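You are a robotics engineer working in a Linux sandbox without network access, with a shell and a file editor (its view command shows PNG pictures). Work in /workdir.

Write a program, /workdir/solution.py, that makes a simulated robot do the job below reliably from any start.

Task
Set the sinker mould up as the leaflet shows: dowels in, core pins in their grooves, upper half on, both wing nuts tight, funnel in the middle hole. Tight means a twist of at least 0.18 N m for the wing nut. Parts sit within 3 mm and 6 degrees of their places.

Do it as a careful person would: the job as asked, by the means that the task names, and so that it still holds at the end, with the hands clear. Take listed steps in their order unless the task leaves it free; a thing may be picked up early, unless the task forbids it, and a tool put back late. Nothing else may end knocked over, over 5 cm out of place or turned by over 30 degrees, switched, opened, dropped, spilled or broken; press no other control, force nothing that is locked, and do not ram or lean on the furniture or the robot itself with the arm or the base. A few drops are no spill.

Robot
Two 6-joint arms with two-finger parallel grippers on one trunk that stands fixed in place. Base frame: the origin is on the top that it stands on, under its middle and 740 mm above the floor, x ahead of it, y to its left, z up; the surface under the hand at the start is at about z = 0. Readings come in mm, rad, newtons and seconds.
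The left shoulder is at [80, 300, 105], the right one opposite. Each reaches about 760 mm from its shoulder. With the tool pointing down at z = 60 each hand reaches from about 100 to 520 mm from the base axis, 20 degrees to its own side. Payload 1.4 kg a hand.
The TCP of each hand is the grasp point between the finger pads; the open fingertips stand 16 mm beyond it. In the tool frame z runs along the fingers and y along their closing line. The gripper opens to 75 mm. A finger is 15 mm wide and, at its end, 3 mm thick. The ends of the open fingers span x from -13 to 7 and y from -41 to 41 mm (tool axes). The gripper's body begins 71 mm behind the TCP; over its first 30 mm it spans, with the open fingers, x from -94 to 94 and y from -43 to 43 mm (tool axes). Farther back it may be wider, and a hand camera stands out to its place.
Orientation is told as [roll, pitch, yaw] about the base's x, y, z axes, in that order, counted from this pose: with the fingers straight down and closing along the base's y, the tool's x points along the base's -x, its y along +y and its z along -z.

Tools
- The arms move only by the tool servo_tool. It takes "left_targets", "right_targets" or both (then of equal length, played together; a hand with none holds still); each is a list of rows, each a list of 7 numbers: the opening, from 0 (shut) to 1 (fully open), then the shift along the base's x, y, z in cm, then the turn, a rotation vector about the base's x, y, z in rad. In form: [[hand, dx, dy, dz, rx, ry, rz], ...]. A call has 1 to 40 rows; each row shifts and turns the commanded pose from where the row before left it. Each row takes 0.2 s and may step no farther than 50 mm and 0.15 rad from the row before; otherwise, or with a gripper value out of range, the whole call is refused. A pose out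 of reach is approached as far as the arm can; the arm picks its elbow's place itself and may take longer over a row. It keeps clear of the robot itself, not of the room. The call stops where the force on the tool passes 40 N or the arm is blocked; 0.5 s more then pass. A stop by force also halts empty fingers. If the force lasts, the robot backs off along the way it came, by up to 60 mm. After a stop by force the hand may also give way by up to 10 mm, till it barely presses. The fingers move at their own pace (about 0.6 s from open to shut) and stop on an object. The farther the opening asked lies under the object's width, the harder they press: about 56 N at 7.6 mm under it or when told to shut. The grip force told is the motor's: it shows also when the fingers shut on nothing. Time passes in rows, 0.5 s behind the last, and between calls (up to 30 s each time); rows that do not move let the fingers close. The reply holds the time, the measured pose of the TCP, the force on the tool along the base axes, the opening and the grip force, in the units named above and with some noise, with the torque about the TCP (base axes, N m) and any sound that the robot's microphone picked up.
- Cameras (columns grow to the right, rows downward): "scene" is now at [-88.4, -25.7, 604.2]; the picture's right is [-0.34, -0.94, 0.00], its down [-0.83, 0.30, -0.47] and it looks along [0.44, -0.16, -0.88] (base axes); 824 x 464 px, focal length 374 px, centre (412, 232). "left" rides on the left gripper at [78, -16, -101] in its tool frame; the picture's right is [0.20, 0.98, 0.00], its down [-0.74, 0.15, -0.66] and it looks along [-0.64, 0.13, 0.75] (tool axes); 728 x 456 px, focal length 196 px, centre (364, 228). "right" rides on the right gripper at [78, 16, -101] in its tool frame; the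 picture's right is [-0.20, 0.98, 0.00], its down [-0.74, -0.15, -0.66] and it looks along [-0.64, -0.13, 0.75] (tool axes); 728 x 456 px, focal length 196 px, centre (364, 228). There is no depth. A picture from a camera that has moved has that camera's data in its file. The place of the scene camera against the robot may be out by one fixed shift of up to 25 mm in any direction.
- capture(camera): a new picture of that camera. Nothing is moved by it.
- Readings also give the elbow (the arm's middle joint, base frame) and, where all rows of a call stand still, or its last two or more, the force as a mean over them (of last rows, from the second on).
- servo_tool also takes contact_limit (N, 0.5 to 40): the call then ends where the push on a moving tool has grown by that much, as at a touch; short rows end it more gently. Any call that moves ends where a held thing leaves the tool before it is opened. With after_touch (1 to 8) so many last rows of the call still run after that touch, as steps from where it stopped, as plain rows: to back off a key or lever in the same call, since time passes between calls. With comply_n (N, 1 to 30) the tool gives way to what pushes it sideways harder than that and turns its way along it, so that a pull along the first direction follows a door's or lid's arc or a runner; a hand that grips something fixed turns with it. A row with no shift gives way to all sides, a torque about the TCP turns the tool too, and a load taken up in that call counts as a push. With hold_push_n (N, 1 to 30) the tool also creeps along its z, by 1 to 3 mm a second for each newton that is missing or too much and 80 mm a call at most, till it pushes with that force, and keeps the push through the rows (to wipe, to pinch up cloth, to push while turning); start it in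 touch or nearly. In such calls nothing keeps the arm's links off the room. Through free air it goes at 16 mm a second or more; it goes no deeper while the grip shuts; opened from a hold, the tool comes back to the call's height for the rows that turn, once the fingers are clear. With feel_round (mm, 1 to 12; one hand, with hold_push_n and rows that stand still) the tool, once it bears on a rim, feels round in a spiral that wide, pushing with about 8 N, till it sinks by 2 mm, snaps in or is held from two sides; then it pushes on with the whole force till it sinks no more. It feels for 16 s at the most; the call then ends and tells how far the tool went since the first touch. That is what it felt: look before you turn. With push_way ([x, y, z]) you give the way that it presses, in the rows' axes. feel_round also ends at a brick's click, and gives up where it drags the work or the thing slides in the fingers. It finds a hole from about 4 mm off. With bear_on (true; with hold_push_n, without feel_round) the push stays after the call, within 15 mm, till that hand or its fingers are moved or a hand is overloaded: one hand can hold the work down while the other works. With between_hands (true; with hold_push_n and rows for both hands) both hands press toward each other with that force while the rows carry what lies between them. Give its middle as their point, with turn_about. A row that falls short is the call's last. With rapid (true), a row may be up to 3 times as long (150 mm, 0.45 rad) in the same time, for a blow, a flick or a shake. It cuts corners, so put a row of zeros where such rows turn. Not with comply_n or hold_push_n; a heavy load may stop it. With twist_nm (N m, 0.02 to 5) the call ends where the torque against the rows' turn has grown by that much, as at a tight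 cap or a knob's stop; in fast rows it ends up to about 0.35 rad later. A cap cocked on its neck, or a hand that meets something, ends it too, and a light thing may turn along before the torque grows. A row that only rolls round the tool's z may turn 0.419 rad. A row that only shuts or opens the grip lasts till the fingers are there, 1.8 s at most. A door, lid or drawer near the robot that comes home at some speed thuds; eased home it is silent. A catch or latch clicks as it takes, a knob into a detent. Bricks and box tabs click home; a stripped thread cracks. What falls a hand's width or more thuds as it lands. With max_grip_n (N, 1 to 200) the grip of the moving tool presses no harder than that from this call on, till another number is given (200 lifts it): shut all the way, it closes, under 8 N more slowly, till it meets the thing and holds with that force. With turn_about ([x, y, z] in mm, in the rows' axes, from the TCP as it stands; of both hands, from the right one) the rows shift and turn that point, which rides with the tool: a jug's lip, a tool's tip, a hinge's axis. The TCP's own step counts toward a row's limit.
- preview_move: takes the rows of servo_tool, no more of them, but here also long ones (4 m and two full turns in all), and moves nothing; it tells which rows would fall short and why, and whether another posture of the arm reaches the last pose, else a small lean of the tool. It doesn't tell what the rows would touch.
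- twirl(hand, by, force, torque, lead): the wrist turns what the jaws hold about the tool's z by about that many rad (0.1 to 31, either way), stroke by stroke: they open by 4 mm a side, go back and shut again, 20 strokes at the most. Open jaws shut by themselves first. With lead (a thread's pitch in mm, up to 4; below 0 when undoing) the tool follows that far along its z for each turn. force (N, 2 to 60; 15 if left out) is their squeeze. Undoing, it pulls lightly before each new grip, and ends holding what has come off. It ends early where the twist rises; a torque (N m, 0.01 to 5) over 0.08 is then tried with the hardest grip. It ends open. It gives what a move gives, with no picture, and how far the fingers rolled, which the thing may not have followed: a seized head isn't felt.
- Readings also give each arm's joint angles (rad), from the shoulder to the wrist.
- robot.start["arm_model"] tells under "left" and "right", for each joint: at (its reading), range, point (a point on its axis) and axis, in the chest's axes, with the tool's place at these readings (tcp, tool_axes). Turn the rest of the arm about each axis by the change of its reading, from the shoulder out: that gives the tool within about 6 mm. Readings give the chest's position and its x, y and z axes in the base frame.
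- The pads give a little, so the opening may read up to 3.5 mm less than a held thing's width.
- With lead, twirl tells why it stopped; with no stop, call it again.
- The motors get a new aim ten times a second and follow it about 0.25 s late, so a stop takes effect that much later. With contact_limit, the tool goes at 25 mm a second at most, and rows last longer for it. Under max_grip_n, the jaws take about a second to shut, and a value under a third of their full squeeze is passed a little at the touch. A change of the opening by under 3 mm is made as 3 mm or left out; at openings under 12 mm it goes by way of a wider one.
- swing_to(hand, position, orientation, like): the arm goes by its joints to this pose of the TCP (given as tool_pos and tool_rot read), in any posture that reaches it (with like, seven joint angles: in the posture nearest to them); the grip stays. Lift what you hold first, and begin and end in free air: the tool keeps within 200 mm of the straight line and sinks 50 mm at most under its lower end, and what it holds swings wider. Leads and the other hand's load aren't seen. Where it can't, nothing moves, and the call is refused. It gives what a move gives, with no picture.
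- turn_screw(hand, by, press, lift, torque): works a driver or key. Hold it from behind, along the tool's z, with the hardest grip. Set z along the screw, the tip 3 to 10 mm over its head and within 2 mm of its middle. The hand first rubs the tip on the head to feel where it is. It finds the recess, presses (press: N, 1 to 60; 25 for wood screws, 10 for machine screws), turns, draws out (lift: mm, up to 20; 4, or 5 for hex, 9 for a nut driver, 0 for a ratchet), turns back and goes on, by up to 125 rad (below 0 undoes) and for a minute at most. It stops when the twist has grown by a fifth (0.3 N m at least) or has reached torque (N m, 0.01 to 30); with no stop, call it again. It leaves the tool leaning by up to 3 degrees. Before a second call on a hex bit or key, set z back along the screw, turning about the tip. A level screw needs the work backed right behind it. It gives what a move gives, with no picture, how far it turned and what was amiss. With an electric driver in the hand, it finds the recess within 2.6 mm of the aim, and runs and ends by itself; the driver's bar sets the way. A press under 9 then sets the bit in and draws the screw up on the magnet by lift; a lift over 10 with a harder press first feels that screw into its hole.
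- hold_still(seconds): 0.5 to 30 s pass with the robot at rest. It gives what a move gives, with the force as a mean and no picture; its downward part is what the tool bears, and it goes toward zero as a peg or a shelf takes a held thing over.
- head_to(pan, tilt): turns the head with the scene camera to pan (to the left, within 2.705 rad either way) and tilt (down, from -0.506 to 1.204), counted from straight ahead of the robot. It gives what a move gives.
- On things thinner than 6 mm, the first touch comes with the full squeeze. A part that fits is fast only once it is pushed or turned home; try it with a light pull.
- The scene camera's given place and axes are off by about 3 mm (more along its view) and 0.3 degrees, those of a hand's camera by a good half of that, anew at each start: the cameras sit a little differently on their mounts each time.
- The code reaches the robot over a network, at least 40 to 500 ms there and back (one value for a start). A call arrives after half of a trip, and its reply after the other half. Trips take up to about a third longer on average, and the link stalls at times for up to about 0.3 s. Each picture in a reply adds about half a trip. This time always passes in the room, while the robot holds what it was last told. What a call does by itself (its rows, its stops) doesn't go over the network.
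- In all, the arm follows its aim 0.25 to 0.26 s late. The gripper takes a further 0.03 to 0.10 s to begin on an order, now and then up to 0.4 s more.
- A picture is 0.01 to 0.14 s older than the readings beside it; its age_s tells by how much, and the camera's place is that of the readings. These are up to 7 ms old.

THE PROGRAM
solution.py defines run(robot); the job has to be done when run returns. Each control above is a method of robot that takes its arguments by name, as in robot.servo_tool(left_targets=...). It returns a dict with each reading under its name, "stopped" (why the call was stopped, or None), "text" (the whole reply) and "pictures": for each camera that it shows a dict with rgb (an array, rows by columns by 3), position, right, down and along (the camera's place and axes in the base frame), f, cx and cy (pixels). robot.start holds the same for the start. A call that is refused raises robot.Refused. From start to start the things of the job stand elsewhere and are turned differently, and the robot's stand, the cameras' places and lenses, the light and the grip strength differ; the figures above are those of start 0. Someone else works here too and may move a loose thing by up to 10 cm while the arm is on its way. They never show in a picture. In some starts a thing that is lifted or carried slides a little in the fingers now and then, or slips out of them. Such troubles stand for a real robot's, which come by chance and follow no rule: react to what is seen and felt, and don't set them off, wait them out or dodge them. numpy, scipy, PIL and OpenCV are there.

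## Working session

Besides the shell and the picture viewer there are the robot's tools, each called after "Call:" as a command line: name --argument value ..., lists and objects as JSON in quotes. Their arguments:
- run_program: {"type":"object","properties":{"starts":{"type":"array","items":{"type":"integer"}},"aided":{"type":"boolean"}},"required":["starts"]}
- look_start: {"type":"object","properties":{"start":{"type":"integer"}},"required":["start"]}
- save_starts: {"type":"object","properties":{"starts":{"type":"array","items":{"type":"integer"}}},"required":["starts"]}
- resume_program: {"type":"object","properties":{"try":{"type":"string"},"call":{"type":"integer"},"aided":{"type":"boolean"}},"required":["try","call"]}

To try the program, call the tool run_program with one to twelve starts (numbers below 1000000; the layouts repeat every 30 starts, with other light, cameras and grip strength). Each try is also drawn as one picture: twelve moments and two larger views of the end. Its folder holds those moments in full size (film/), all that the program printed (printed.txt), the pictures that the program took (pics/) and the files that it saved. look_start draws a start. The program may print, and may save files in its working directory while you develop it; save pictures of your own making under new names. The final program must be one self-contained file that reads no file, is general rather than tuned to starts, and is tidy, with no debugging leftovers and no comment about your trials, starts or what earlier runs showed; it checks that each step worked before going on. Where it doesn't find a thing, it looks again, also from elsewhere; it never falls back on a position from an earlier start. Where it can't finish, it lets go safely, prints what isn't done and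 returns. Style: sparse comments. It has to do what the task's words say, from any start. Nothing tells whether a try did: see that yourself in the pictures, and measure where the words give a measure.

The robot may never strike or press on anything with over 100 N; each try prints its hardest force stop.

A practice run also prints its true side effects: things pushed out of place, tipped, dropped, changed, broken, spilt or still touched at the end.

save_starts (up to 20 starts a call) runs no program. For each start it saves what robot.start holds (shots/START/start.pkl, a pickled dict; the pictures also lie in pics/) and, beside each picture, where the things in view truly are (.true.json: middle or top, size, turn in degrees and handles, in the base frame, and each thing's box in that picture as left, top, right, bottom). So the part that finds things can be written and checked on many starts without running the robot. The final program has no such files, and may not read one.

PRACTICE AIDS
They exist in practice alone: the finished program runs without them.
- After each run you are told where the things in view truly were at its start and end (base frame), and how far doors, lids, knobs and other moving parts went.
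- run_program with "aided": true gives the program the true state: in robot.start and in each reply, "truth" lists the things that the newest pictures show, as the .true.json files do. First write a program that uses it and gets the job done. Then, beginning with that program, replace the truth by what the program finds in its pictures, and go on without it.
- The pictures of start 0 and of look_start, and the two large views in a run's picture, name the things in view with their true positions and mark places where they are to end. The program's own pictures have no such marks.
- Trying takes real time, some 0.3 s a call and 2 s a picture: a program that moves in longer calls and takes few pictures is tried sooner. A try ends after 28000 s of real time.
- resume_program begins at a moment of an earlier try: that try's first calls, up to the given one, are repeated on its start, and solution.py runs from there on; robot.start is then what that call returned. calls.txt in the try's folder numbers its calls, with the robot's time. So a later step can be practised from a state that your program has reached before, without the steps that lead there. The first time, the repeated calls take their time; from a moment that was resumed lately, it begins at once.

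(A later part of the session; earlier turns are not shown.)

```bash
cd /workdir && cat src/f_hand.py src/g_bench.py
```

```text
# ---------------------------------------------------------------- the arms

class Hand:
    """One arm. Poses are true poses in the board's frame; the hand camera keeps the readings honest."""

    SIGMA = np.r_[15, 15, 5, 0.02, 0.02, 0.03, [0.04] * 6, [0.005] * 6, 0.003, 0.003, 0.015, 0.03]

    def __init__(self, robot, side, base):
        self.robot, self.side, self.base = robot, side, base
        start = robot.start
        chest = pose(Rotation.from_matrix(np.array(start['chest axes']).T).as_matrix(), start['chest position'])
        self.chain = Chain(start['arm_model'][side], chest)
        self.take(start)
        self.opening, self.gains, self.parked = 1.0, np.ones(3), False
        self.told_mount = inv(self.read) @ camera_pose(start['pictures'][side])
        self.mount = self.told_mount
        self.errors, self.sightings = np.zeros(22), []
        self.fix, self.fix_q = np.zeros(6), self.q
        self.frame = base

    def take(self, reply):
        self.reply = reply
        R = Rotation.from_euler('xyz', reply[self.side + '_tool_rot']).as_matrix() @ DOWN
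        self.read = pose(R, reply[self.side + '_tool_pos'])
        self.q = self.chain.ik(self.read)
        self.gap = reply[self.side + '_finger_gap']
        self.force = np.array(reply.get(self.side + '_mean force', reply[self.side + '_contact_force']))
        self.torque = np.array(reply[self.side + '_torque'])

    # ---- from readings to the true pose

    def error_terms(self, q):
        """How each joint's error depends on the unknowns: offset, scale and sag."""
        upper, fore, tip = q[1], q[1] + q[2] - 0.24, q[1] + q[2] + q[3] - np.pi / 2
        hand = np.cos(tip) * np.sin(q[4])
        sag = np.zeros((6, 4))
        sag[1:5] = np.diag([5 * np.sin(upper) + 4 * np.sin(fore), 4 * np.sin(fore), hand + 0.5 * np.sin(tip),
                            np.sin(tip) * np.cos(q[4])])
        return np.c_[np.eye(6), np.diag(q - (0.5, 0.4, 1.5, 1.2, 1.57, 0)), sag]

    def model(self, q):
        return self.frame @ self.chain.fk(q + self.error_terms(q) @ self.errors[6:])

    def local_fix(self, q):
        return self.fix * np.exp(-np.sum((q - self.fix_q) ** 2) / 0.5)

    def pose_at(self, q):
        return nudged(self.model(q), self.local_fix(q))

    @property
    def T(self):
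        return self.pose_at(self.q)

    def solve(self, T):
        """Joint readings that put the tool truly at T."""
        q = self.rough(T)
        for _ in range(3):
            q = self.chain.ik(inv(self.frame) @ nudged(T, -self.local_fix(q))) - self.error_terms(q) @ self.errors[6:]
        return q

    def rough(self, T):
        """The same to a few millimetres, for many poses at once."""
        return self.chain.ik(inv(self.frame) @ T) - self.errors[6:12]

    def rough_pose(self, q):
        return self.frame @ self.chain.fk(q + self.errors[6:12])

    def margin(self, T):
        return self.chain.margin(self.rough(T))

    def learn(self, q, T, info, loaded):
        """Take in a sighting of the true tool pose, known with the given information. Gives its doubt in mm."""
        spread = np.linalg.inv(info + np.diag([1e-3] * 3 + [10] * 3))
        loose = np.diag([0.5] * 3 + [0.0025] * 3) ** 2
        if not loaded:
            self.sightings = self.sightings[-45:] + [(q, T, np.linalg.inv(spread + loose))]
            for _ in range(3):
                H, g = np.diag(self.SIGMA ** -2.0), -self.errors / self.SIGMA ** 2
                for qk, Tk, W in self.sightings:
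                    terms, M = self.error_terms(qk), self.model(qk)
                    arm = np.kron(np.eye(2), self.frame[:3, :3]) @ self.chain.jacobian(qk + terms @ self.errors[6:])
                    foot = np.eye(6)
                    foot[:3, 3:] = np.cross(np.eye(3), M[:3, 3] - self.foot()).T
                    J, r = np.c_[foot, arm @ terms], gap_to(M, Tk)
                    W = W / (1 + r @ W @ r / 30) if len(self.sightings) > 4 else W
                    H, g = H + J.T @ W @ J, g + J.T @ W @ r
                self.errors = self.errors + np.linalg.solve(H, g)
                self.frame = nudged(pose(p=self.foot()), self.errors[:6]) @ pose(p=-self.foot()) @ self.base
        loose = loose * (50 if loaded else 4)
        self.fix, self.fix_q = loose @ np.linalg.solve(loose + spread, gap_to(self.model(q), T)), q
        return np.sqrt(np.trace(spread[:3, :3]))

    def foot(self):
        return apply(self.base, self.chain.point[0])

    def outline(self):
        """Convex pieces that enclose the arm, for leaving it out of the head's pictures."""
        links = self.chain.links(self.q)
        joints = [apply(self.base @ L, p) for L, p in zip(links, [*self.chain.point[:4], self.chain.wrist])]
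        joints = [joints[0] * (1, 1, 0), *joints[1:], apply(self.T, (-44, 0, -100))]
        ball = lathe((38, -38), (54, 0), (38, 38), n=10)
        cloud = apply(self.T, hand_cloud(self.gap))
        return [np.vstack([a + ball, b + ball]) for a, b in zip(joints, joints[1:])] + [cloud]

    def find_mount(self, pictures):
        """Place the camera on the hand by the outline of the open fingers."""
        found = []
        for picture, gap in pictures:
            view = View(picture, self.told_mount)
            good, seen, _ = register(view, finger_edges(gap), (), (2.5, 0.002), (8, 5, 3, 2, 1.5))
            if good > 0.6 * seen:
                found.append(gap_to(self.told_mount, view.T))
        if found:
            self.mount = nudged(self.told_mount, np.median(found, axis=0))

    def look(self, marks, cover=(), loaded=False):
        """Take a picture and place it against the board's edges; cover lists what the hand carries."""
        edges, boxes, mat = marks
        view = View(self.robot.capture(camera=self.side)['pictures'][self.side], self.T @ self.mount)
        view.hide_hand(self.T, self.gap)
        bare, guess = view.hidden.copy(), view.T
        for piece in cover:
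            view.fill(view.hidden, apply(self.T, piece))
        view.hidden = cv2.dilate(view.hidden, np.ones((3, 3), np.uint8))
        edges = edges[unit(guess[:3, 3] - edges.point)[:, 2] > 0.22]
        good, seen, H = register(view, edges, boxes, (4, 0.02), (6, 4, 2.5, 1.5))
        if len(self.sightings) < 3 or (seen > 100 and good < 0.5 * seen):
            first, view.T = (view.T, good, seen, H), guess
            good, seen, H = search(view, edges, boxes, *((18, 0.05) if not self.sightings else (5, 0.025)))
            if good <= first[1] * (1.15 if self.sightings else 1):
                view.T, good, seen, H = first
        view.fit = good, seen
        T, view.doubt = view.T @ inv(self.mount), 2.0
        jump = norm(gap_to(self.T, T)[:3]) * (len(self.sightings) > 3)
        if good >= 25 and good >= seen * np.interp(jump, (1.5, 5), (0.5, 0.8)):
            lever = np.eye(6)
            lever[:3, 3:] = np.cross(np.eye(3), view.T[:3, 3] - T[:3, 3]).T
            view.doubt = min(self.learn(self.q, T, lever.T @ H @ lever, loaded), 2.0)
        view.T, view.tool = self.T @ self.mount, self.T
        view.jump = gap_to(guess @ inv(self.mount), self.T)
        self.gains = view.balance(mat[~blocked(view.T[:3, 3], mat, boxes)], self.gains)
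        view.hidden = bare
        return view

    # ---- moving

    def send(self, steps, **options):
        rows = [[float(x) for x in (self.opening, *(e[:3] / 10), *e[3:])] for e in steps]
        for k in range(0, len(rows), 40):
            try:
                self.take(self.robot.servo_tool(**{self.side + '_targets': rows[k:k + 40]}, **options))
            except self.robot.Refused as refusal:
                raise Trouble('a move was refused: %s' % refusal)
            if self.reply['stopped']:
                return False
        return True

    def follow(self, path, pace=30.0, turn=0.13, rest=0, **options):
        """Make the steps that lead from the first of these joint readings through the others."""
        steps, last = [], self.chain.fk(path[0])
        for a, b in zip(path, path[1:]):
            n = 1
            while True:
                poses = np.array([last, *self.chain.fk(np.linspace(a, b, n + 1)[1:])])
                leg = gap_to(poses[:-1], poses[1:])
                excess = max(norm(leg[:, :3]).max() / pace, norm(leg[:, 3:]).max() / turn)
                if excess <= 1:
                    break
                n = max(n + 1, int(n * excess))
            steps, last = steps + list(leg), poses[-1]
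        return self.send(steps + [np.zeros(6)] * rest, **options)

    def through(self, poses, start=None, **options):
        """Move through true poses. Given a start, the steps count from there and leave any offset from it as it is."""
        path = [self.solve(T) for T in poses]
        if self.chain.margin(np.array(path)).min() < -0.1:
            raise NoWay('a move leaves the reach of the %s arm' % self.side)
        return self.follow([self.q if start is None else self.solve(start)] + path, 45.0, 0.148, **options)

    def straight(self, T, pace=12.0, **options):
        e = gap_to(self.T, T)
        n = int(max(norm(e[:3]) / pace, norm(e[3:]) / 0.1)) + 1
        return self.through([nudged(self.T, e * (i + 1) / n) for i in range(n)], **options)

    def glide(self, T, way, run=9.0, across=0.8, rounds=2):
        """Come to T along a way in short steps, which keeps the slack in the joints on one side."""
        for _ in range(rounds):
            self.straight(shifted(T, -run * way))
            for left in (0.6 * run, 0.3 * run, 0):
                e = gap_to(self.T, shifted(T, -left * way))
                self.straight(nudged(self.T, 0.75 * e + 0.25 * np.r_[e[:3] @ way * way, 0, 0, 0]))
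            miss = T[:3, 3] - self.T[:3, 3]
            if norm(miss - miss @ way * way) < across:
                break

    def sink(self, depth, **options):
        """Go straight down, without correcting anything."""
        n = int(abs(depth) / 3) + 1
        return self.send([np.r_[-depth / n * self.frame[2, :3], 0, 0, 0]] * n + [np.zeros(6)] * 2, **options)

    def withdraw(self, distance):
        """Back away along the fingers, as far as the arm can."""
        for way in (distance, distance / 2):
            if self.margin(self.T @ pose(p=-way * Z)) > -0.05:
                return self.straight(self.T @ pose(p=-way * Z))
        return False

    def grip(self, gap, force=None):
        self.opening = float(np.clip(gap / 75, 0, 1))
        self.send([np.zeros(6)] * 2, **({'max_grip_n': force} if force else {}))


# ---------------------------------------------------------------- the bench: what stands where, and moving about it

CLEARANCE = 14


class Bench:
    def __init__(self, robot):
        self.robot, self.parts, self.leaflet = robot, [], None
        self.fixed_edges, self.fixed_boxes = board_edges(), [solid for solid, _ in fixtures()]
        self.gains, self.clearance = np.ones(3), CLEARANCE
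        self.base = self.find_board()
        self.hands = [Hand(robot, side, self.base) for side in ('right', 'left')]

    # ---- the board and the leaflet, from the head

    def find_board(self):
        """The robot's base frame as seen from the board."""
        for aim in (None, (0, 1.0), (-0.4, 0.9), (0.4, 0.9)):
            if aim:
                self.robot.head_to(pan=aim[0], tilt=aim[1])
            picture = self.robot.capture(camera='scene')['pictures']['scene']
            view = View(picture, camera_pose(picture))
            cells = grid(np.arange(-100, 800, 4), np.arange(-700, 700, 4), [BOARD_TOP])
            colour = sample(view.rgb, view.project(cells).reshape(225, -1, 2)) + 1
            r, g, b = np.moveaxis(colour, -1, 0)
            red = (r * b > 1.12 * g * g) & (r > 1.4 * g) & view.shows(cells).reshape(225, -1)
            _, labels, stats, _ = cv2.connectedComponentsWithStats(cv2.morphologyEx(
                red.astype(np.uint8), cv2.MORPH_OPEN, np.ones((3, 3), np.uint8)))
            if len(stats) < 2:
                continue
            patch = cells[labels.ravel() == 1 + stats[1:, cv2.CC_STAT_AREA].argmax(), :2]
            centre, _, angle = cv2.minAreaRect(patch.astype(np.float32))
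            guess = inv(pose(about(Z, wrap(np.radians(angle), np.pi / 2)), (*centre, 0)))
            view.T = guess @ view.T
            good, seen, _ = search(view, self.fixed_edges + mould_edges(), self.fixed_boxes, 15, 0.015, 0.96)
            if good > max(300, 0.6 * seen):
                found = view.T @ inv(camera_pose(picture))
                yaw = np.arctan2(found[1, 0], found[0, 0])
                middle = apply(inv(found), (0, 0, 0))
                self.head_fix = found
                return inv(pose(about(Z, -yaw), (middle[0], middle[1], 0)))
        raise Trouble('the casting board is not in sight')

    def overview(self):
        picture = self.robot.capture(camera='scene')['pictures']['scene']
        view = View(picture, self.head_fix @ camera_pose(picture))
        for hand in self.hands:
            for piece in hand.outline():
                view.fill(view.hidden, piece)
        edges, boxes, mat = self.marks()
        register(view, edges, boxes, (3, 0.005), (3, 2, 1.5))
        self.gains = view.balance(mat[~blocked(view.T[:3, 3], mat, boxes)], self.gains)
        return view

    def find_leaflet(self, view):
        """Fit the sheet's lower edge and corners: pale inside, table outside."""
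        r, g, b = np.moveaxis(view.rgb, -1, 0)
        pale = ((b > 0.72 * r) & (g > 110)).astype(np.float32)
        across = np.linspace(-200, 200, 15)
        inside = [(3, y, 5) for y in across] + [(0.72 * z, s * 205, z) for s in (1, -1) for z in (8, 20, 32, 44)]
        outside = [(-6, y, 0) for y in across] + [(0.72 * z, s * 217, z) for s in (1, -1) for z in (8, 20, 32, 44)]
        tries = grid(np.arange(150, 330, 3), np.arange(-250, 251, 5), degrees(-10, 10, 1))
        T, score = pose(about(Z, tries[:, 2]), tries * (1, 1, 0)), 0
        for points, sign in ((inside, 1), (outside, -1)):
            for point in points:
                u, v = np.clip(view.project(apply(T, point)), 0, view.size - 1).astype(int).T
                score = score + sign * pale[v, u] / len(points)
        best = tries[score > score.max() - 0.02].mean(0)
        self.leaflet = pose(about(Z, best[2]), best * (1, 1, 0)) if score.max() > 0.4 else None

    # ---- the model of the bench

    def every(self, kind):
        return [part for part in self.parts if part.kind is kind and part.refusals < 3]

    def boxes(self, without=()):
        boxes = list(self.fixed_boxes)
        for part in self.parts:
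            if part not in without and part.T is not None:
                low, high = part.kind.points.min(0), part.kind.points.max(0)
                boxes.append(box(*np.c_[low, high].ravel(), part.T))
        return boxes

    def marks(self):
        """The edges that place a picture, the boxes that may hide them, and spots of bare mat."""
        edges, boxes = self.fixed_edges + mould_edges(), self.boxes()
        for part in self.every(UPPER):
            if part.done or not part.handled:
                edges += upper_edges().moved(part.T if part.done else UPPER_REST)
        return edges, boxes, grid(np.arange(-135, 136, 10), np.arange(-250, 251, 10), [BOARD_TOP])

    def solids(self, without=()):
        """Everything known as convex pieces: its points, its colour and, if it can hide a part, its box."""
        solids = [(corners(solid), *(('grey', None) if sort == 'stud' else (sort, solid))) for solid, sort in fixtures()]
        solids += [(lathe((2.5, STUD_TOP - 1), (2.5, STUD_TOP)) + (x, y, 0), 'brass', None) for x, y in STUDS]
        for part in self.parts:
            if part not in without and part.T is not None:
                for k, piece in enumerate(part.kind.pieces):
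                    colour = ('blue', 'brass', 'grey')[k] if part.kind is PIN else part.kind.colour
                    solids.append((apply(part.T, piece), colour, box(*np.c_[piece.min(0), piece.max(0)].ravel(), part.T)))
        for hand in self.hands:
            foot = hand.foot() * (1, 1, 0)
            solids += [(foot + lathe((70, 0), (70, 150)), 'dark', None),
                       (foot + grid((-58, 58), (-118, 118), (0, 12)), 'dark', None)]
        return solids + [(apply(self.base, lathe((r, 0), (r, z))), 'dark', None) for r, z in ((65, 60), (45, 400))]

    def relief(self, without=()):
        return Relief([points for points, _, _ in self.solids(without)], self.leaflet)

    def backdrop(self, without=()):
        sheet = [(0.73 * z + x, y, z) for x in (-3, 60) for y in (-215, 215) for z in (0, 255)]
        faces = [(apply(part.T, grid((-26, 26), (-70, 70), [9])), 'bright', None) for part in self.every(UPPER) if part.done]
        return ([] if self.leaflet is None else [(apply(self.leaflet, sheet), 'grey', None)]) + self.solids(without) + faces

    # ---- free moves

    def route(self, hand, goal, relief, cloud, clearance):
        """Joint readings that lead to the goal with room to spare, or None."""
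        start = hand.q
        ends = hand.rough_pose(np.array([start, goal]))
        radii = (2, 7, 16)
        end_room = relief.headroom(ends, cloud, radii)[:, None] - 1.5

        def free(path):
            q = np.vstack([np.linspace(a, b, int(np.abs(b - a).max() / 0.02) + 2)
                           for a, b in zip([start] + path, path)])
            T = hand.rough_pose(q)
            away = norm(T[:, None, :3, 3] - ends[:, :3, 3]) + 100 * norm(T[:, None, :3, 0] - ends[:, :3, 0])
            need = np.where(away < 4 * vec(*radii)[:, None, None], end_room + 0.1 * away,
                            np.maximum(end_room + 0.3 * away, 3))
            return np.all(relief.headroom(T, cloud, radii) > np.minimum(need.min(-1), clearance))

        def raised(q, T, height):
            for lean in (0, 0.15, 0.3, 0.5, 0.8):
                inward = unit((hand.foot() - T[:3, 3]) * (1, 1, 0))
                over = hand.rough(nudged(T, np.r_[height * Z, lean * np.cross(Z, inward)]))
                if hand.chain.margin(over) > 0.03 and np.abs(over - q).max() < 1.3:
                    return over
            return q - (0, height / 350, 0, 0, 0, 0)

        if free([goal]):
            return [goal]
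        for top in (60, 90, 115, 140, 170, 210):
            path = [raised(q, T, top - T[2, 3]) for q, T in zip((start, goal), ends) if T[2, 3] < top] + [goal]
            if free(path):
                return path
        chance = np.random.default_rng(0)
        for k in range(400):
            top, aside = chance.uniform(40, 200), chance.normal(0, 25 * (k % 2), (2, 3)) * (1, 1, 0)
            a, b = (raised(q, T, max(top - T[2, 3], 0)) for q, T in zip((start, goal), shifted(ends, aside)))
            between = a + (b - a) * chance.uniform(0, 1, 6) + chance.normal((0, -0.3, 0, 0, 0, 0), 0.25)
            if hand.chain.margin(between) > 0.05 and free([a, between, b, goal]):
                return [a, between, b, goal]
        return None

    def travel(self, hand, T, without=(), load=()):
        """Take the hand to T through free air, after putting the other one out of the way."""
        other = self.hands[hand is self.hands[0]]
        if not other.parked:
            self.park(other)
        self.move(hand, hand.solve(T), without, load)
        hand.parked = False

    def move(self, hand, goal, without=(), load=()):
        cloud, relief = np.vstack([hand_cloud(max(hand.gap, 75 * hand.opening)), *load]), self.relief(without)
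        for clearance in (self.clearance, 8, 8, 8):
            path = self.route(hand, goal, relief, cloud, clearance)
            if path and hand.follow([hand.q] + path):
                return
            if path:
                raise Trouble('the %s hand was stopped: %s' % (hand.side, hand.reply['stopped']))
            if clearance == 8 and not self.edge_away(hand, relief, cloud):
                break
        raise NoWay('no free way for the %s hand' % hand.side)

    def edge_away(self, hand, relief, cloud):
        """Take a short step out of a tight spot. False if no step gains room."""
        steps = 25 * unit(grid((0, -1, 1), (0, -1, 1), (0, 1)))
        P = apply(hand.T, cloud) + np.multiply.outer((0.3, 0.6, 1), steps)[:, :, None]
        near, touching = ((relief.height(P, r) + r / 2 - P[..., 2]).clip(0, 10).sum(-1) for r in (16, 2))
        possible = (touching.max(0) <= touching[0, 0]) & (hand.margin(shifted(hand.T, steps)) > 0)
        k = np.where(possible, near.sum(0) + 5 * touching.sum(0), np.inf).argmin()
        return k > 0 and hand.straight(shifted(hand.T, steps[k]))

    def park(self, hand):
        foot = hand.chain.point[0]
        side = np.sign(foot[1])
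        spot = foot * (1, 1, 0) + about(Z, side * 1.0) @ (280, 0, 160)
        self.move(hand, hand.chain.ik(hand_pose(spot, side * 1.0, -0.3)))
        hand.parked = True

    def viewpoint(self, hand, point, distance, heading=None, earlier=()):
        """A free tool pose with the point in plain view, or None. Without a heading: aslant, unlike earlier views."""
        tries = grid(circle(24), degrees(-45, 15, 15), (-15, 15, 50), (distance, distance + 20, distance + 45))
        T = hand_pose(point, tries[:, 0], tries[:, 1]) @ pose(p=-np.c_[tries[:, 2], 0 * tries[:, 0], tries[:, 3]])
        q, eye = hand.rough(T), apply(T, hand.mount[:3, 3])
        cost = abs(tries[:, 1]) + (tries[:, 3] - distance) / 60
        if heading is None:
            way = unit(eye - point)
            cost += 0.2 * np.abs(q - hand.q).max(1) + 3 * abs(np.arcsin(way[:, 2]) - 1.03)
            for view in earlier:
                cost += 3 * ramp(np.arccos(np.minimum(way @ unit(view.T[:3, 3] - point), 1)), 0.95, 0)
        else:
            cost += abs(tries[:, 1]) + abs(wrap(tries[:, 0] - heading)) - tries[:, 2] / 100
        others = [solid for solid in self.boxes() if np.any(abs(apply(inv(solid[0]), point)) > solid[1])]
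        cost += 3 * blocked(point + 3 * Z, eye, others)
        ok = (hand.chain.margin(q) > 0.08) & (self.relief().headroom(T, hand_cloud(75), [16])[0] > self.clearance - 2)
        return T[np.where(ok, cost, np.inf).argmin()] if ok.any() else None

    def look(self, hand, cover=(), loaded=False):
        return hand.look(self.marks(), cover, loaded)
```

```bash
cd /workdir && cat src/h_plan.py t_esc.py t_ch.py dev_common.py dev_sab.py
```

```text
# ---------------------------------------------------------------- choosing hands, grips and places to regrip

BACK_OFF, PLAY, FARE = 34.0, 3.0, 4.0
MOULD_SPOTS = [vec(MOULD_X, y, UPPER_TOP) for y in (-32, 32)]
SLANTS = {(DOWEL, True): [0, -6, 6, -12, 12], (NUT, True): [0, -10, 10, -20, 20], (NUT, False): [0, 30],
          (FUNNEL, False): [0, 25, 45]}


def backed(T, distance=BACK_OFF):
    return T @ pose(p=(0, 0, -distance))


class Station:
    """Where a part is taken or put: its possible poses there, a cost for each, and how far it rises clear."""

    def __init__(self, kind, poses, lift, costs=0.0, rest=None, grips=None, hands=None, alike=None):
        poses, alike = np.reshape(poses, (-1, 4, 4)), kind.alike if alike is None else alike
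        self.poses = (poses[:, None] @ alike).reshape(-1, 4, 4)
        self.costs = np.repeat(np.broadcast_to(costs, len(poses)), len(alike))
        self.kind, self.lift, self.rest = kind, lift, poses[0] if rest is None else rest
        self.grips, self.hands = np.ones(len(kind.grips), bool) if grips is None else grips, hands
        self.final, self.upright = False, 0


def stance_costs(hand, T, width, lift, relief):
    """How awkward it is for the hand to stand at each of these poses with the part; inf where it can't."""
    cost = np.full(len(T), np.inf)
    extremes = grid((7, -7), (-width / 2, width / 2), [14]), grid((-94, 97), (-29, 29), (-62, -97))[[0, 2, 5, 7]]
    k = np.flatnonzero(T[:, 2, 2] < -0.4)
    k = k[relief.headroom(T[k], np.vstack(extremes), [0])[0] > 0.8]
    if not len(k):
        return cost
    margin = np.min([hand.margin(T[k]), hand.margin(shifted(T[k], lift * Z)) + 0.02, hand.margin(backed(T[k])) + 0.04], 0)
    k, margin = k[margin > 0.06], margin[margin > 0.06]
    cloud = hand_cloud(width + 2 * PLAY)
    room = relief.headroom(T[k], cloud, (2, 4, 7, 11, 16))
    keep = room[0] > 0.8
    k, margin, room = k[keep], margin[keep], room[:, keep]
    T, outward = T[k], (T[k, :3, 3] - hand.foot()) * (1, 1, 0)
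    on_way = np.minimum(*(relief.headroom(S, cloud[::2], [4])[0] for S in (backed(T), backed(T, BACK_OFF / 2))))
    shoulder = hand.foot() * (1, 1, 0) + 20 * unit(outward) + 90 * Z
    to_shoulder = norm((apply(T, cloud[cloud[:, 2] < -60][::3]) - shoulder[:, None]) * (1, 1, 0.5)).min(-1)
    reach = 3 * ramp(margin, 0.3, 0.06) ** 2 + ramp(norm(outward), 380, 560) + 5 * ramp(to_shoulder, 88, 68)
    tight = 0.5 * ramp(room[0], 3.5, 0.8) + vec(1.5, 0.6, 0.3) @ (room[1:4] < 0.8) + 3 * (on_way < 2) + 5 * (room[4] < -60)
    facing_away = ramp(np.sum(unit(T[:, :2, 3]) * -T[:, :2, 0], 1), -0.3, 1)
    cost[k] = reach + tight + 1.5 * np.arccos(np.minimum(-T[:, 2, 2], 1)) ** 2 + 0.25 * facing_away
    return cost


def station_costs(hand, station, relief, wanted=True):
    """For each grip, its least cost at the station and the pose of the part that goes with it."""
    kind = station.kind
    costs, poses = np.full(len(kind.grips), np.inf), np.zeros((len(kind.grips), 4, 4))
    wanted = wanted & (station.hands is None or hand in station.hands)
    for width in np.unique(kind.widths[station.grips & wanted]):
        g = np.flatnonzero(station.grips & wanted & (kind.widths == width))
        T = (station.poses[None] @ kind.grips[g, None]).reshape(-1, 4, 4)
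        lean = station.upright * (1 + T[:, 2, 2])
        table = stance_costs(hand, T, width, station.lift, relief) + np.where(lean < 3.5, lean, np.inf)
        table = table.reshape(len(g), -1) + station.costs
        costs[g], poses[g] = table.min(1), station.poses[table.argmin(1)]
    return costs, poses


def free_spots(hands, relief, kind, count=7):
    """Level places with room round them, well within reach and spread out; those for both arms come first."""
    P = grid(np.arange(-210, 131, 10), np.arange(-340, 341, 10), [0])
    P[:, 2] = relief.height(P)
    ring = P[:, None] + lathe((kind.radius - 2, 0), (0, 0), n=10)
    level = np.all(abs(relief.height(ring, 11) - P[:, 2:]) < 0.5, 1) & np.all(abs(relief.height(ring) - P[:, 2:]) < 0.5, 1)
    P = P[level & (P[:, 2] < BOARD_TOP + 1) & (norm(P - hands[0].base[:3, 3]) > 190)]
    reach = np.array([norm((P - hand.foot())[:, :2]) for hand in hands])
    around = P[:, None] + lathe((50, 0), (80, 0), (110, 0), n=12)
    merit = np.sum(ramp(reach, 450, 380) * ramp(reach, 190, 260), 0) + 0.3 * (P[:, 2] > 1)
    merit -= np.mean(np.minimum(relief.height(around, 16) - P[:, 2:], 70).clip(0), 1) / 25 + norm(P[:, :2]) / 1000
    spots = []
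    while len(spots) < count and len(P):
        spots.append(P[merit.argmax()])
        merit = merit - 1.2 * ramp(norm(P - spots[-1]), 170, 30)
    return spots


def stopovers(hands, relief, kind):
    """Stations where the part may be set down and taken anew. Let go a little aslant, some parts settle by themselves."""
    out, spots = [], free_spots(hands, relief, kind, 6 if kind is NUT else 4)
    if kind is NUT:
        spots += [spot for spot in MOULD_SPOTS if abs(relief.height(spot, 16) - spot[2]) < 2]
    alike = kind.alike[abs(kind.alike[:, 1, 1]) > 0.999]
    for rest in kind.rests[:2]:
        upright = abs(rest[2, 2]) > 0.99
        slants = np.radians(SLANTS.get((kind, upright), [0]))
        axis = unit(np.cross(rest[2, :3], Z)) if not upright else Y if kind.round else X
        spins = circle(24) if kind.round and upright else [0]
        turns = [pose(about(Z, spin) @ about(axis, slant)) for spin in spins for slant in slants]
        costs = np.tile((6 if kind is DOWEL else 2.5) * abs(slants), len(spins)) + (kind is FUNNEL) * upright
        for spot in spots:
            for yaw in circle(12)[:1 if kind.round and upright else 6 if upright else 12]:
                T = shifted(pose(about(Z, yaw)) @ rest, spot)
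                poses = [grounded(kind, T @ turn, relief) for turn in turns]
                out.append((Station(kind, poses, 20, costs, T, alike=alike),
                            Station(kind, T, 20, alike=None if upright else alike)))
    return out


class Move:
    """One hand takes a part from one pose with one grip and puts it in another at a station."""

    def __init__(self, cost, hand, g, start, end, station, lift):
        self.cost, self.hand, self.start, self.end, self.station, self.lift = cost, hand, start, end, station, lift
        self.grip, self.width = station.kind.grips[g], station.kind.widths[g]


def prospects(hands, relief, goal):
    """The stopovers, each with the cost of going on from there to the goal."""
    kind, nodes = goal.kind, stopovers(hands, relief, goal.kind)
    ahead = np.array([station_costs(hand, goal, relief)[0] for hand in hands])
    for depth in range(3):
        onward = np.array([np.min([station_costs(hand, regrip, relief, np.isfinite(a))[0] + a + kind.costs + FARE
                                   for hand, a in zip(hands, ahead)]) for _, regrip in nodes])
        for k in np.argsort(onward)[:30 * (depth < 2)]:
            ahead = np.minimum(ahead, [station_costs(hand, nodes[k][0], relief)[0] + onward[k] for hand in hands])
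    return [(put, cost) for (put, _), cost in zip(nodes, onward) if np.isfinite(cost)]


def cheapest(hands, relief, start, ends, shunned):
    """The cheapest move to one of the (station, further cost) pairs, or None. shunned lists tool poses that failed."""
    kind, best = start.kind, None
    for hand in hands:
        taking, starts = station_costs(hand, start, relief)
        for T in shunned:
            taking += 2.5 * (norm((starts @ kind.grips - T)[:, :3, :3].reshape(-1, 9)) < 0.4)
        for station, further in ends if np.isfinite(taking).any() else ():
            putting, poses = station_costs(hand, station, relief, np.isfinite(taking))
            costs = taking + putting + kind.costs + FARE + further + norm((poses - starts)[:, :3, 3]) / 300
            g = costs.argmin()
            if costs[g] < (best.cost if best else np.inf):
                best = Move(costs[g], hand, g, starts[g], poses[g], station, start.lift)
    return best


def plan(hands, relief, T, goal, shunned):
    """The first move on the cheapest way from pose T to the goal station, or None."""
    start = Station(goal.kind, levelled(goal.kind, T, relief), 40 if goal.kind is UPPER else 20)
    move = cheapest(hands, relief, start, [(goal, 0)], shunned)
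    if move and move.cost < 2 * FARE + 1.5:
        return move
    stops = prospects(hands, relief, goal)
    move = cheapest(hands, relief, start, [(goal, 0)] + stops, shunned)
    failures = sum(norm((S - T)[:3, 3]) < 35 for S in shunned)
    if goal.kind is not UPPER and stops and (move is None or failures > 1):
        return fetch(hands, relief, goal.kind, T, stops, shunned) or move
    return move


def pinched(kind, T):
    """A stand-in for the kind whose grips are all the ways to pinch it from above as it lies at T."""
    P, holds = np.vstack([skin(piece, 1.3) for piece in kind.pieces]) @ T[:3, :3].T, []
    xs, zs = np.arange(-20, 21, 2.0), np.arange(-20, 5, 2.0)
    places = grid(xs, [0], zs)
    for R in hand_pose((0, 0, 0), *grid(circle(24), degrees(-30, 30, 30)).T)[:, :3, :3]:
        Q = np.float32(P @ R)
        x, z = Q[:, 0] - np.float32(xs[:, None, None]), Q[:, 2] - np.float32(zs[:, None])
        between = (z < 15) & (x < FINGER_FRONT) & (x > np.interp(-z, -FINGER[:, 0], FINGER[:, 2]))
        reach = np.array([np.where(between, s * Q[:, 1], -50).max(-1) for s in (1, -1)])
        touch = [between & (s * Q[:, 1] > side[..., None] - 0.5) for s, side in zip((1, -1), reach)]
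        a, b = (np.float32(t) @ Q / np.maximum(t.sum(-1), 1)[..., None] for t in touch)
        skew = norm((a - b)[..., ::2]) / np.maximum(reach.sum(0), 1)
        near = np.ones((3, 3), np.uint8)
        most, least = (np.array([f(side, near) for side in reach]) for f in (cv2.dilate, cv2.erode))
        cost = 25 * cv2.dilate(skew, near) ** 2 + (reach - least).max(0) ** 2 / 2 + norm((a + b)[..., ::2]) / 20
        for k in np.flatnonzero((cost < 6) & (least.sum(0) > 2.5) & (most.sum(0) < 60)):
            high, low = most.reshape(2, -1)[:, k]
            grip = pose(T[:3, :3].T @ R) @ pose(p=places[k] + (high - low) / 2 * Y)
            holds.append((grip, 2 * np.ceil((high + low) / 2), cost.flat[k]))
    if not holds:
        return None
    other = copy.copy(kind)
    other.grips, other.widths, other.costs = (np.array(column) for column in zip(*holds))
    other.alike = np.eye(4)[None]
    return other


def fetch(hands, relief, kind, T, stops, shunned):
    """A move that only brings the part out to a stopover, as it lies."""
    poses, costs = [], []
    for station, onward in stops:
        M = (station.rest @ kind.alike @ inv(T))[:, :3, :3]
        turns = about(Z, np.arctan2(M[:, 1, 0] - M[:, 0, 1], M[:, 0, 0] + M[:, 1, 1]))
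        unlike = norm((M - turns).reshape(-1, 9))
        if station.rest[2, 3] < MOULD_TOP:
            S = pose(turns[unlike.argmin()] @ T[:3, :3], station.rest[:3, 3])
            poses.append(shifted(grounded(kind, S, relief), 1.2 * Z))
            costs.append(onward + 5 * unlike.min())
    other, best = pinched(kind, T), np.argsort(costs)[:16]
    if other is None or not poses:
        return None
    end = Station(other, np.array(poses)[best], 20, np.array(costs)[best])
    return cheapest(hands, relief, Station(other, T, 20), [(end, 0)], shunned)


def levelled(kind, T, relief):
    """A lying wing nut is gripped as if its wings were level, though it may have rolled a little."""
    if kind is NUT and abs(T[2, 2]) < 0.25 and abs(T[2, 0]) < 0.5:
        axis = unit(T[:3, 2] * (1, 1, 0))
        flat = pose(np.c_[np.cross(Z, axis), Z, axis], T[:3, 3] * (1, 1, 0) + (relief.height(T[:3, 3]) + 7.8) * Z)
        if abs(flat[2, 3] - T[2, 3]) < 2.5:
            return flat
    if kind.round and abs(T[2, 2]) < 0.95:
        return T @ pose(about(Z, np.arctan2(T[2, 1], T[2, 0])))
    return T


def free_yaws(hand, stud):
    """The headings that the hand can take above a stud."""
    yaws = np.arctan2(*(stud - hand.foot())[1::-1]) + degrees(-180, 180, 5)
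    return yaws[hand.margin(hand_pose((*stud[:2], STUD_TOP + 30), yaws)) > 0.05]


def turners(hands, stud):
    """The hands that can give a wing nut half a turn on this stud."""
    counts = [len(free_yaws(hand, stud)) for hand in hands]
    return [hand for hand, count in zip(hands, counts) if count >= min(42, max(counts))]


def goal_station(hands, kind, T):
    """The station at which a part that belongs at T is let go."""
    if kind is DOWEL:
        station = Station(kind, shifted(T, 3 * Z), 20, rest=T)
    elif kind is NUT:
        square = (kind.grips[:, 2, 2] < -0.999) & (kind.costs == 0)
        station = Station(kind, pose(about(Z, circle(24)[:12]), (*T[:2, 3], STUD_TOP + 10.5)), 12, rest=T, grips=square,
                          hands=turners(hands, T[:3, 3]))
    else:
        station = Station(kind, shifted(T, {PIN: -2 * X, UPPER: -Z, FUNNEL: -Z}[kind]), 40 if kind is UPPER else 20, rest=T)
    station.final, station.upright = True, 5 if kind is PIN else 35
    return station
from t_ch import *
run='035_start98'
B=bench(run,582); v=load(run,lambda e:e['n']==582)[0]; h=B.hands[1]
h.q=h.solve(v.tool); h.gap=38; h.opening=0
def straight(T): print('step',(T-h.T)[:3,3].round()); h.q=h.solve(T); return True
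def follow(p): print('route',len(p)); return True
h.straight,h.follow=straight,follow
for dx in (0,-5,-10,-20):
    h.q=h.solve(shifted(v.tool,dx*X)); print(dx,B.relief().headroom(h.T[None],hand_cloud(38),(0,2,7,16)).ravel())
    try: B.park(h)
    except Trouble as t: print(t)
# pins under cover
for run,ns in (('035_start110',(897,899)),('035_start113',None),('034_start72',None),('034_start86',None),('034_start81',None)):
    if ns is None: ns=[e['n'] for e in entries(run)][-2:]
    V=load(run,lambda e:e['n'] in ns); B=bench(run,ns[-1]); E=Eyes(B); J=Job.__new__(Job); J.bench=B; J.filled=[1]*len(STEPS)
    for p in B.every(UPPER): p.done=True
    for p,seat in zip(sorted(B.every(PIN),key=lambda p:p.place[1]),SEATS[PIN]):
        vs=E.clear_views(p,V); T=fit(vs,PIN,p.T,NEAR)
        sc,T2=locate(vs,PIN,p.mark,B.relief([p]),[p.T])
        t=min([t for t in V[-1].e['truth'] if t['name']=='core pin'] or [dict(centre=0*Z)],key=lambda t:norm(t['centre']-p.place))['centre']
        ok=E.confirm(p,V); keep=p.T
        p.T=shifted(seat,-8*X); m=J.first_move(p,seat,()); p.T=keep
        print(run,ok,'%.2f'%agreement(vs,PIN,T),(T-p.T)[:3,3].round(1),'| %.2f'%sc,T2[:3,3].round(1),t,m and '%.1f %s %s'%(m.cost,m.hand.side,show(m.start@m.grip)))
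exec(open('t_x.py').read().split("if __name__")[0])
def show(T): return '%d,%d,%d y%d p%d r%d' % (*T[:3, 3], np.degrees(np.arctan2(-T[0, 1], T[1, 1])), np.degrees(np.arcsin(-T[2, 0])), np.degrees(np.arcsin(T[2, 1])))
def tilt(T): return np.degrees(np.arccos(np.clip(T[2,2],-1,1)))
def chain(B,part,seat,n=5):
    o=[]
    for _ in range(n):
        t0=time.time(); m=plan(B.hands,B.relief([part]),part.T,goal_station(B.hands,part.kind,seat),())
        if m is None: o.append('NONE'); break
        o.append('%.1f %s%d %s > %s t%d (%ds)'%(m.cost,m.hand.side[0],m.width,show(m.start@m.grip),show(m.end@m.grip),tilt(m.end),time.time()-t0))
        if m.station.final: break
        part.T=m.station.rest if m.station.kind is part.kind else shifted(m.end,-3*Z)
    return '\n   '.join(o)
def bench(run,n):
    V=load(run,lambda e:e['n']==n); B,E=setup(run,V); B.leaflet=load(run,lambda e:e['tag']=='scene' and e['leaflet'] is not None)[0].e['leaflet']; return B
if __name__=='__main__':
    for k in (NUT,FUNNEL):
        r=k.rests[1]; ax=unit(np.cross(r[2,:3],Z)); print(k.name,tilt(r),tilt(r@pose(about(ax,.5))))
    B=bench('024_start0',44); p=min(B.every(DOWEL),key=lambda p:p.place[2]); print(p.place,chain(B,p,SEATS[DOWEL][1]))
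    B=bench('024_start3',891); p=B.every(FUNNEL)[0]; print(p.place,chain(B,p,SEATS[FUNNEL][0]))


import pickle, time, builtins
OUT = []
PROFILE = False
cv2.setNumThreads(1)
CAP = 1700
def say(*a):
    OUT.append(' '.join(str(x) for x in a))
def print(*a):
    say(*a); builtins.print('#%d' % SPY.n, *a)
np.set_printoptions(precision=2, suppress=True, linewidth=170)
DEG = vec(1, 1, 1, 57.3, 57.3, 57.3)
LOG = []
NAMES = {'funnel': 'pouring funnel', 'wing nut': 'wing nut', 'dowel': 'steel dowel', 'core pin': 'core pin', 'upper half': 'upper mould half'}
class Spy:
    def __init__(self, robot):
        self.r, self.start, self.Refused, self.truth, self.n = robot, robot.start, robot.Refused, robot.start.get('truth', []), 0
        b = [t for t in self.truth if t['name'] == 'casting board']
        self.b = vec(*b[0]['centre'][:2], 0) if b else np.zeros(3)
    def __getattr__(self, name):
        def call(**kw):
            self.n += 1
            if self.n > CAP: raise RuntimeError('cap')
            r = getattr(self.r, name)(**kw)
            if name == 'capture': self.truth = r.get('truth', [])
            else:
                if r.get('stopped') or 'sound' in r['text'].lower() or 'heard' in r['text'].lower(): say('   #%d' % self.n, name, 'STOP', r.get('stopped'), [l for l in r['text'].split('\n') if 'sound' in l.lower() or 'heard' in l.lower()])
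            return r
        return call
    def true(self, kind, p):
        c = [t for t in self.truth if t['name'] == NAMES[kind.name]]
        if not c: return None
        t = min(c, key=lambda t: norm(vec(*t['centre']) - self.b - p))
        return vec(*t['centre']) - self.b, t['tilt'], t['yaw']
SPY = None
def spy(robot):
    global SPY
    SPY = Spy(robot)
    return SPY
def flush():
    with open('log.pkl', 'ab') as f:
        while LOG: pickle.dump(LOG.pop(0), f)
def keep(view, tag='', **kw):
    flush()
    ok, jpg = cv2.imencode('.png', view.picture['rgb'])
    LOG.append(dict(pic=dict(view.picture, rgb=None), png=jpg, T=view.T, tool=view.tool, gap=getattr(view, 'gap', 0), tag=tag, n=SPY.n,
                    truth=[dict(t, centre=vec(*t['centre']) - SPY.b) for t in SPY.truth],
                    gains=view.rgb.sum((0, 1)) / view.picture['rgb'].sum((0, 1)), hidden=np.packbits(view.hidden > 0), **kw))
_look, _over = Bench.look, Bench.overview
def look(self, hand, *a, **k):
    v = _look(self, hand, *a, **k); keep(v, hand.side, parts=[(p.kind.name, p.T) for p in self.parts], fit=v.fit, jump=v.jump)
    if norm(v.jump[:3]) > 3 and len(hand.sightings) > 4 or v.doubt > 1.9: say('#%d' % SPY.n, 'JUMP', hand.side, (v.jump * DEG).round(1), v.fit, '%.1f' % v.doubt)
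    return v
def over(self):
    v = _over(self); keep(v, 'scene', base=self.base, leaflet=self.leaflet); return v
Bench.look, Bench.overview = look, over
def tilt(T): return np.degrees(np.arccos(np.clip(T[2, 2], -1, 1)))
def note(what, part, score=0, T=None, *more):
    if T is None: return say('#%d' % SPY.n, what, part.kind.name, 'none')
    t = SPY.true(part.kind, T[:3, 3])
    say('#%d' % SPY.n, what, part.kind.name, '%.2f' % score, T[:3, 3].round(1), 't%.0f' % tilt(T), '' if t is None else '| err %s t%s' % ((T[:3, 3] - t[0]).round(1), t[1]), *more)
def save():
    flush(); open('notes.txt', 'w').write('\n'.join(OUT) + '\n')
def state(tag, h, T=None):
    say('#%d' % SPY.n, tag, h.side[0], h.T[:3, 3].round(1) if T is None else (gap_to(T, h.T) * DEG).round(1), 'F', h.force.round(1), 'M', h.torque, 'gap', h.gap)
def show(T):
    return '%d,%d,%d y%d p%d r%d' % (*T[:3, 3], np.degrees(np.arctan2(-T[0, 1], T[1, 1])), np.degrees(np.arcsin(-T[2, 0])), np.degrees(np.arcsin(T[2, 1])))
def mark(c):
    LOG[-1].update(held=c.held, kind=c.kind.name, carry=id(c), width=c.move.width)
_run = run
def run(robot):
    robot = spy(robot)
    import cProfile, pstats, resource
    pr = cProfile.Profile(time.process_time) if PROFILE else None
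    try:
        pr.runcall(_run, robot) if pr else _run(robot)
    except Exception:
        import traceback; t = traceback.format_exc(); print('cap' if t.endswith('cap\n') else t[-600:])
    finally:
        say('RSS', resource.getrusage(0).ru_maxrss // 1000, 'CPU', int(time.process_time()))
        if pr: pr.dump_stats('prof.out')
        save()

RNG, DONE = None, set()
def rng():
    global RNG
    if RNG is None: RNG = np.random.default_rng(int(SPY.start['pictures']['scene']['rgb'].sum()))
    return RNG
DROP = {'dowel': 0.5, 'core pin': 0.3, 'upper half': 0.3, 'funnel': 0.6, 'wing nut': 0}
SLIDE = {'dowel': 0.3, 'core pin': 0.15, 'upper half': 0.4, 'funnel': 0.3, 'wing nut': 0.3}
_put = Carry.put
def put(self):
    name, hand = self.kind.name, self.hand
    if self.move.station.final and ('drop', name) not in DONE and rng().random() < DROP[name]:
        DONE.add(('drop', name))
        cloud = np.vstack([hand_cloud(hand.gap), apply(self.held, self.kind.cloud)])
        goal = hand.solve(shifted(self.aligned(self.move.end), (ENTRY.get(self.kind, 0) + 16) * Z) @ inv(self.held))
        path = [hand.q] + self.bench.route(hand, goal, self.bench.relief(), cloud, 14)
        q = np.vstack([np.linspace(a, b, int(np.abs(b - a).max() / 0.1) + 2)[1:] for a, b in zip(path, path[1:])])
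        hand.follow([hand.q] + list(q[:max(1, int(len(q) * rng().uniform(0.1, 0.9)))]))
        hand.grip(min(hand.gap + 14, 75)); hand.grip(0)
        print('SABOTAGE drop', name, self.T[:3, 3].round())
        raise Trouble('dropped')
    if self.move.station.final and ('slide', name) not in DONE and rng().random() < SLIDE[name]:
        DONE.add(('slide', name))
        e = np.r_[rng().choice([-1, 1]) * rng().uniform(3, 7), 0, rng().uniform(-2, 2), 0, rng().normal(0, 0.02 if name == 'upper half' else 0.08), 0]
        self.held = nudged(self.held, e)
        print('SABOTAGE slide', name, (e * DEG).round(1))
    _put(self)
Carry.put = put
CAP = 2200
```

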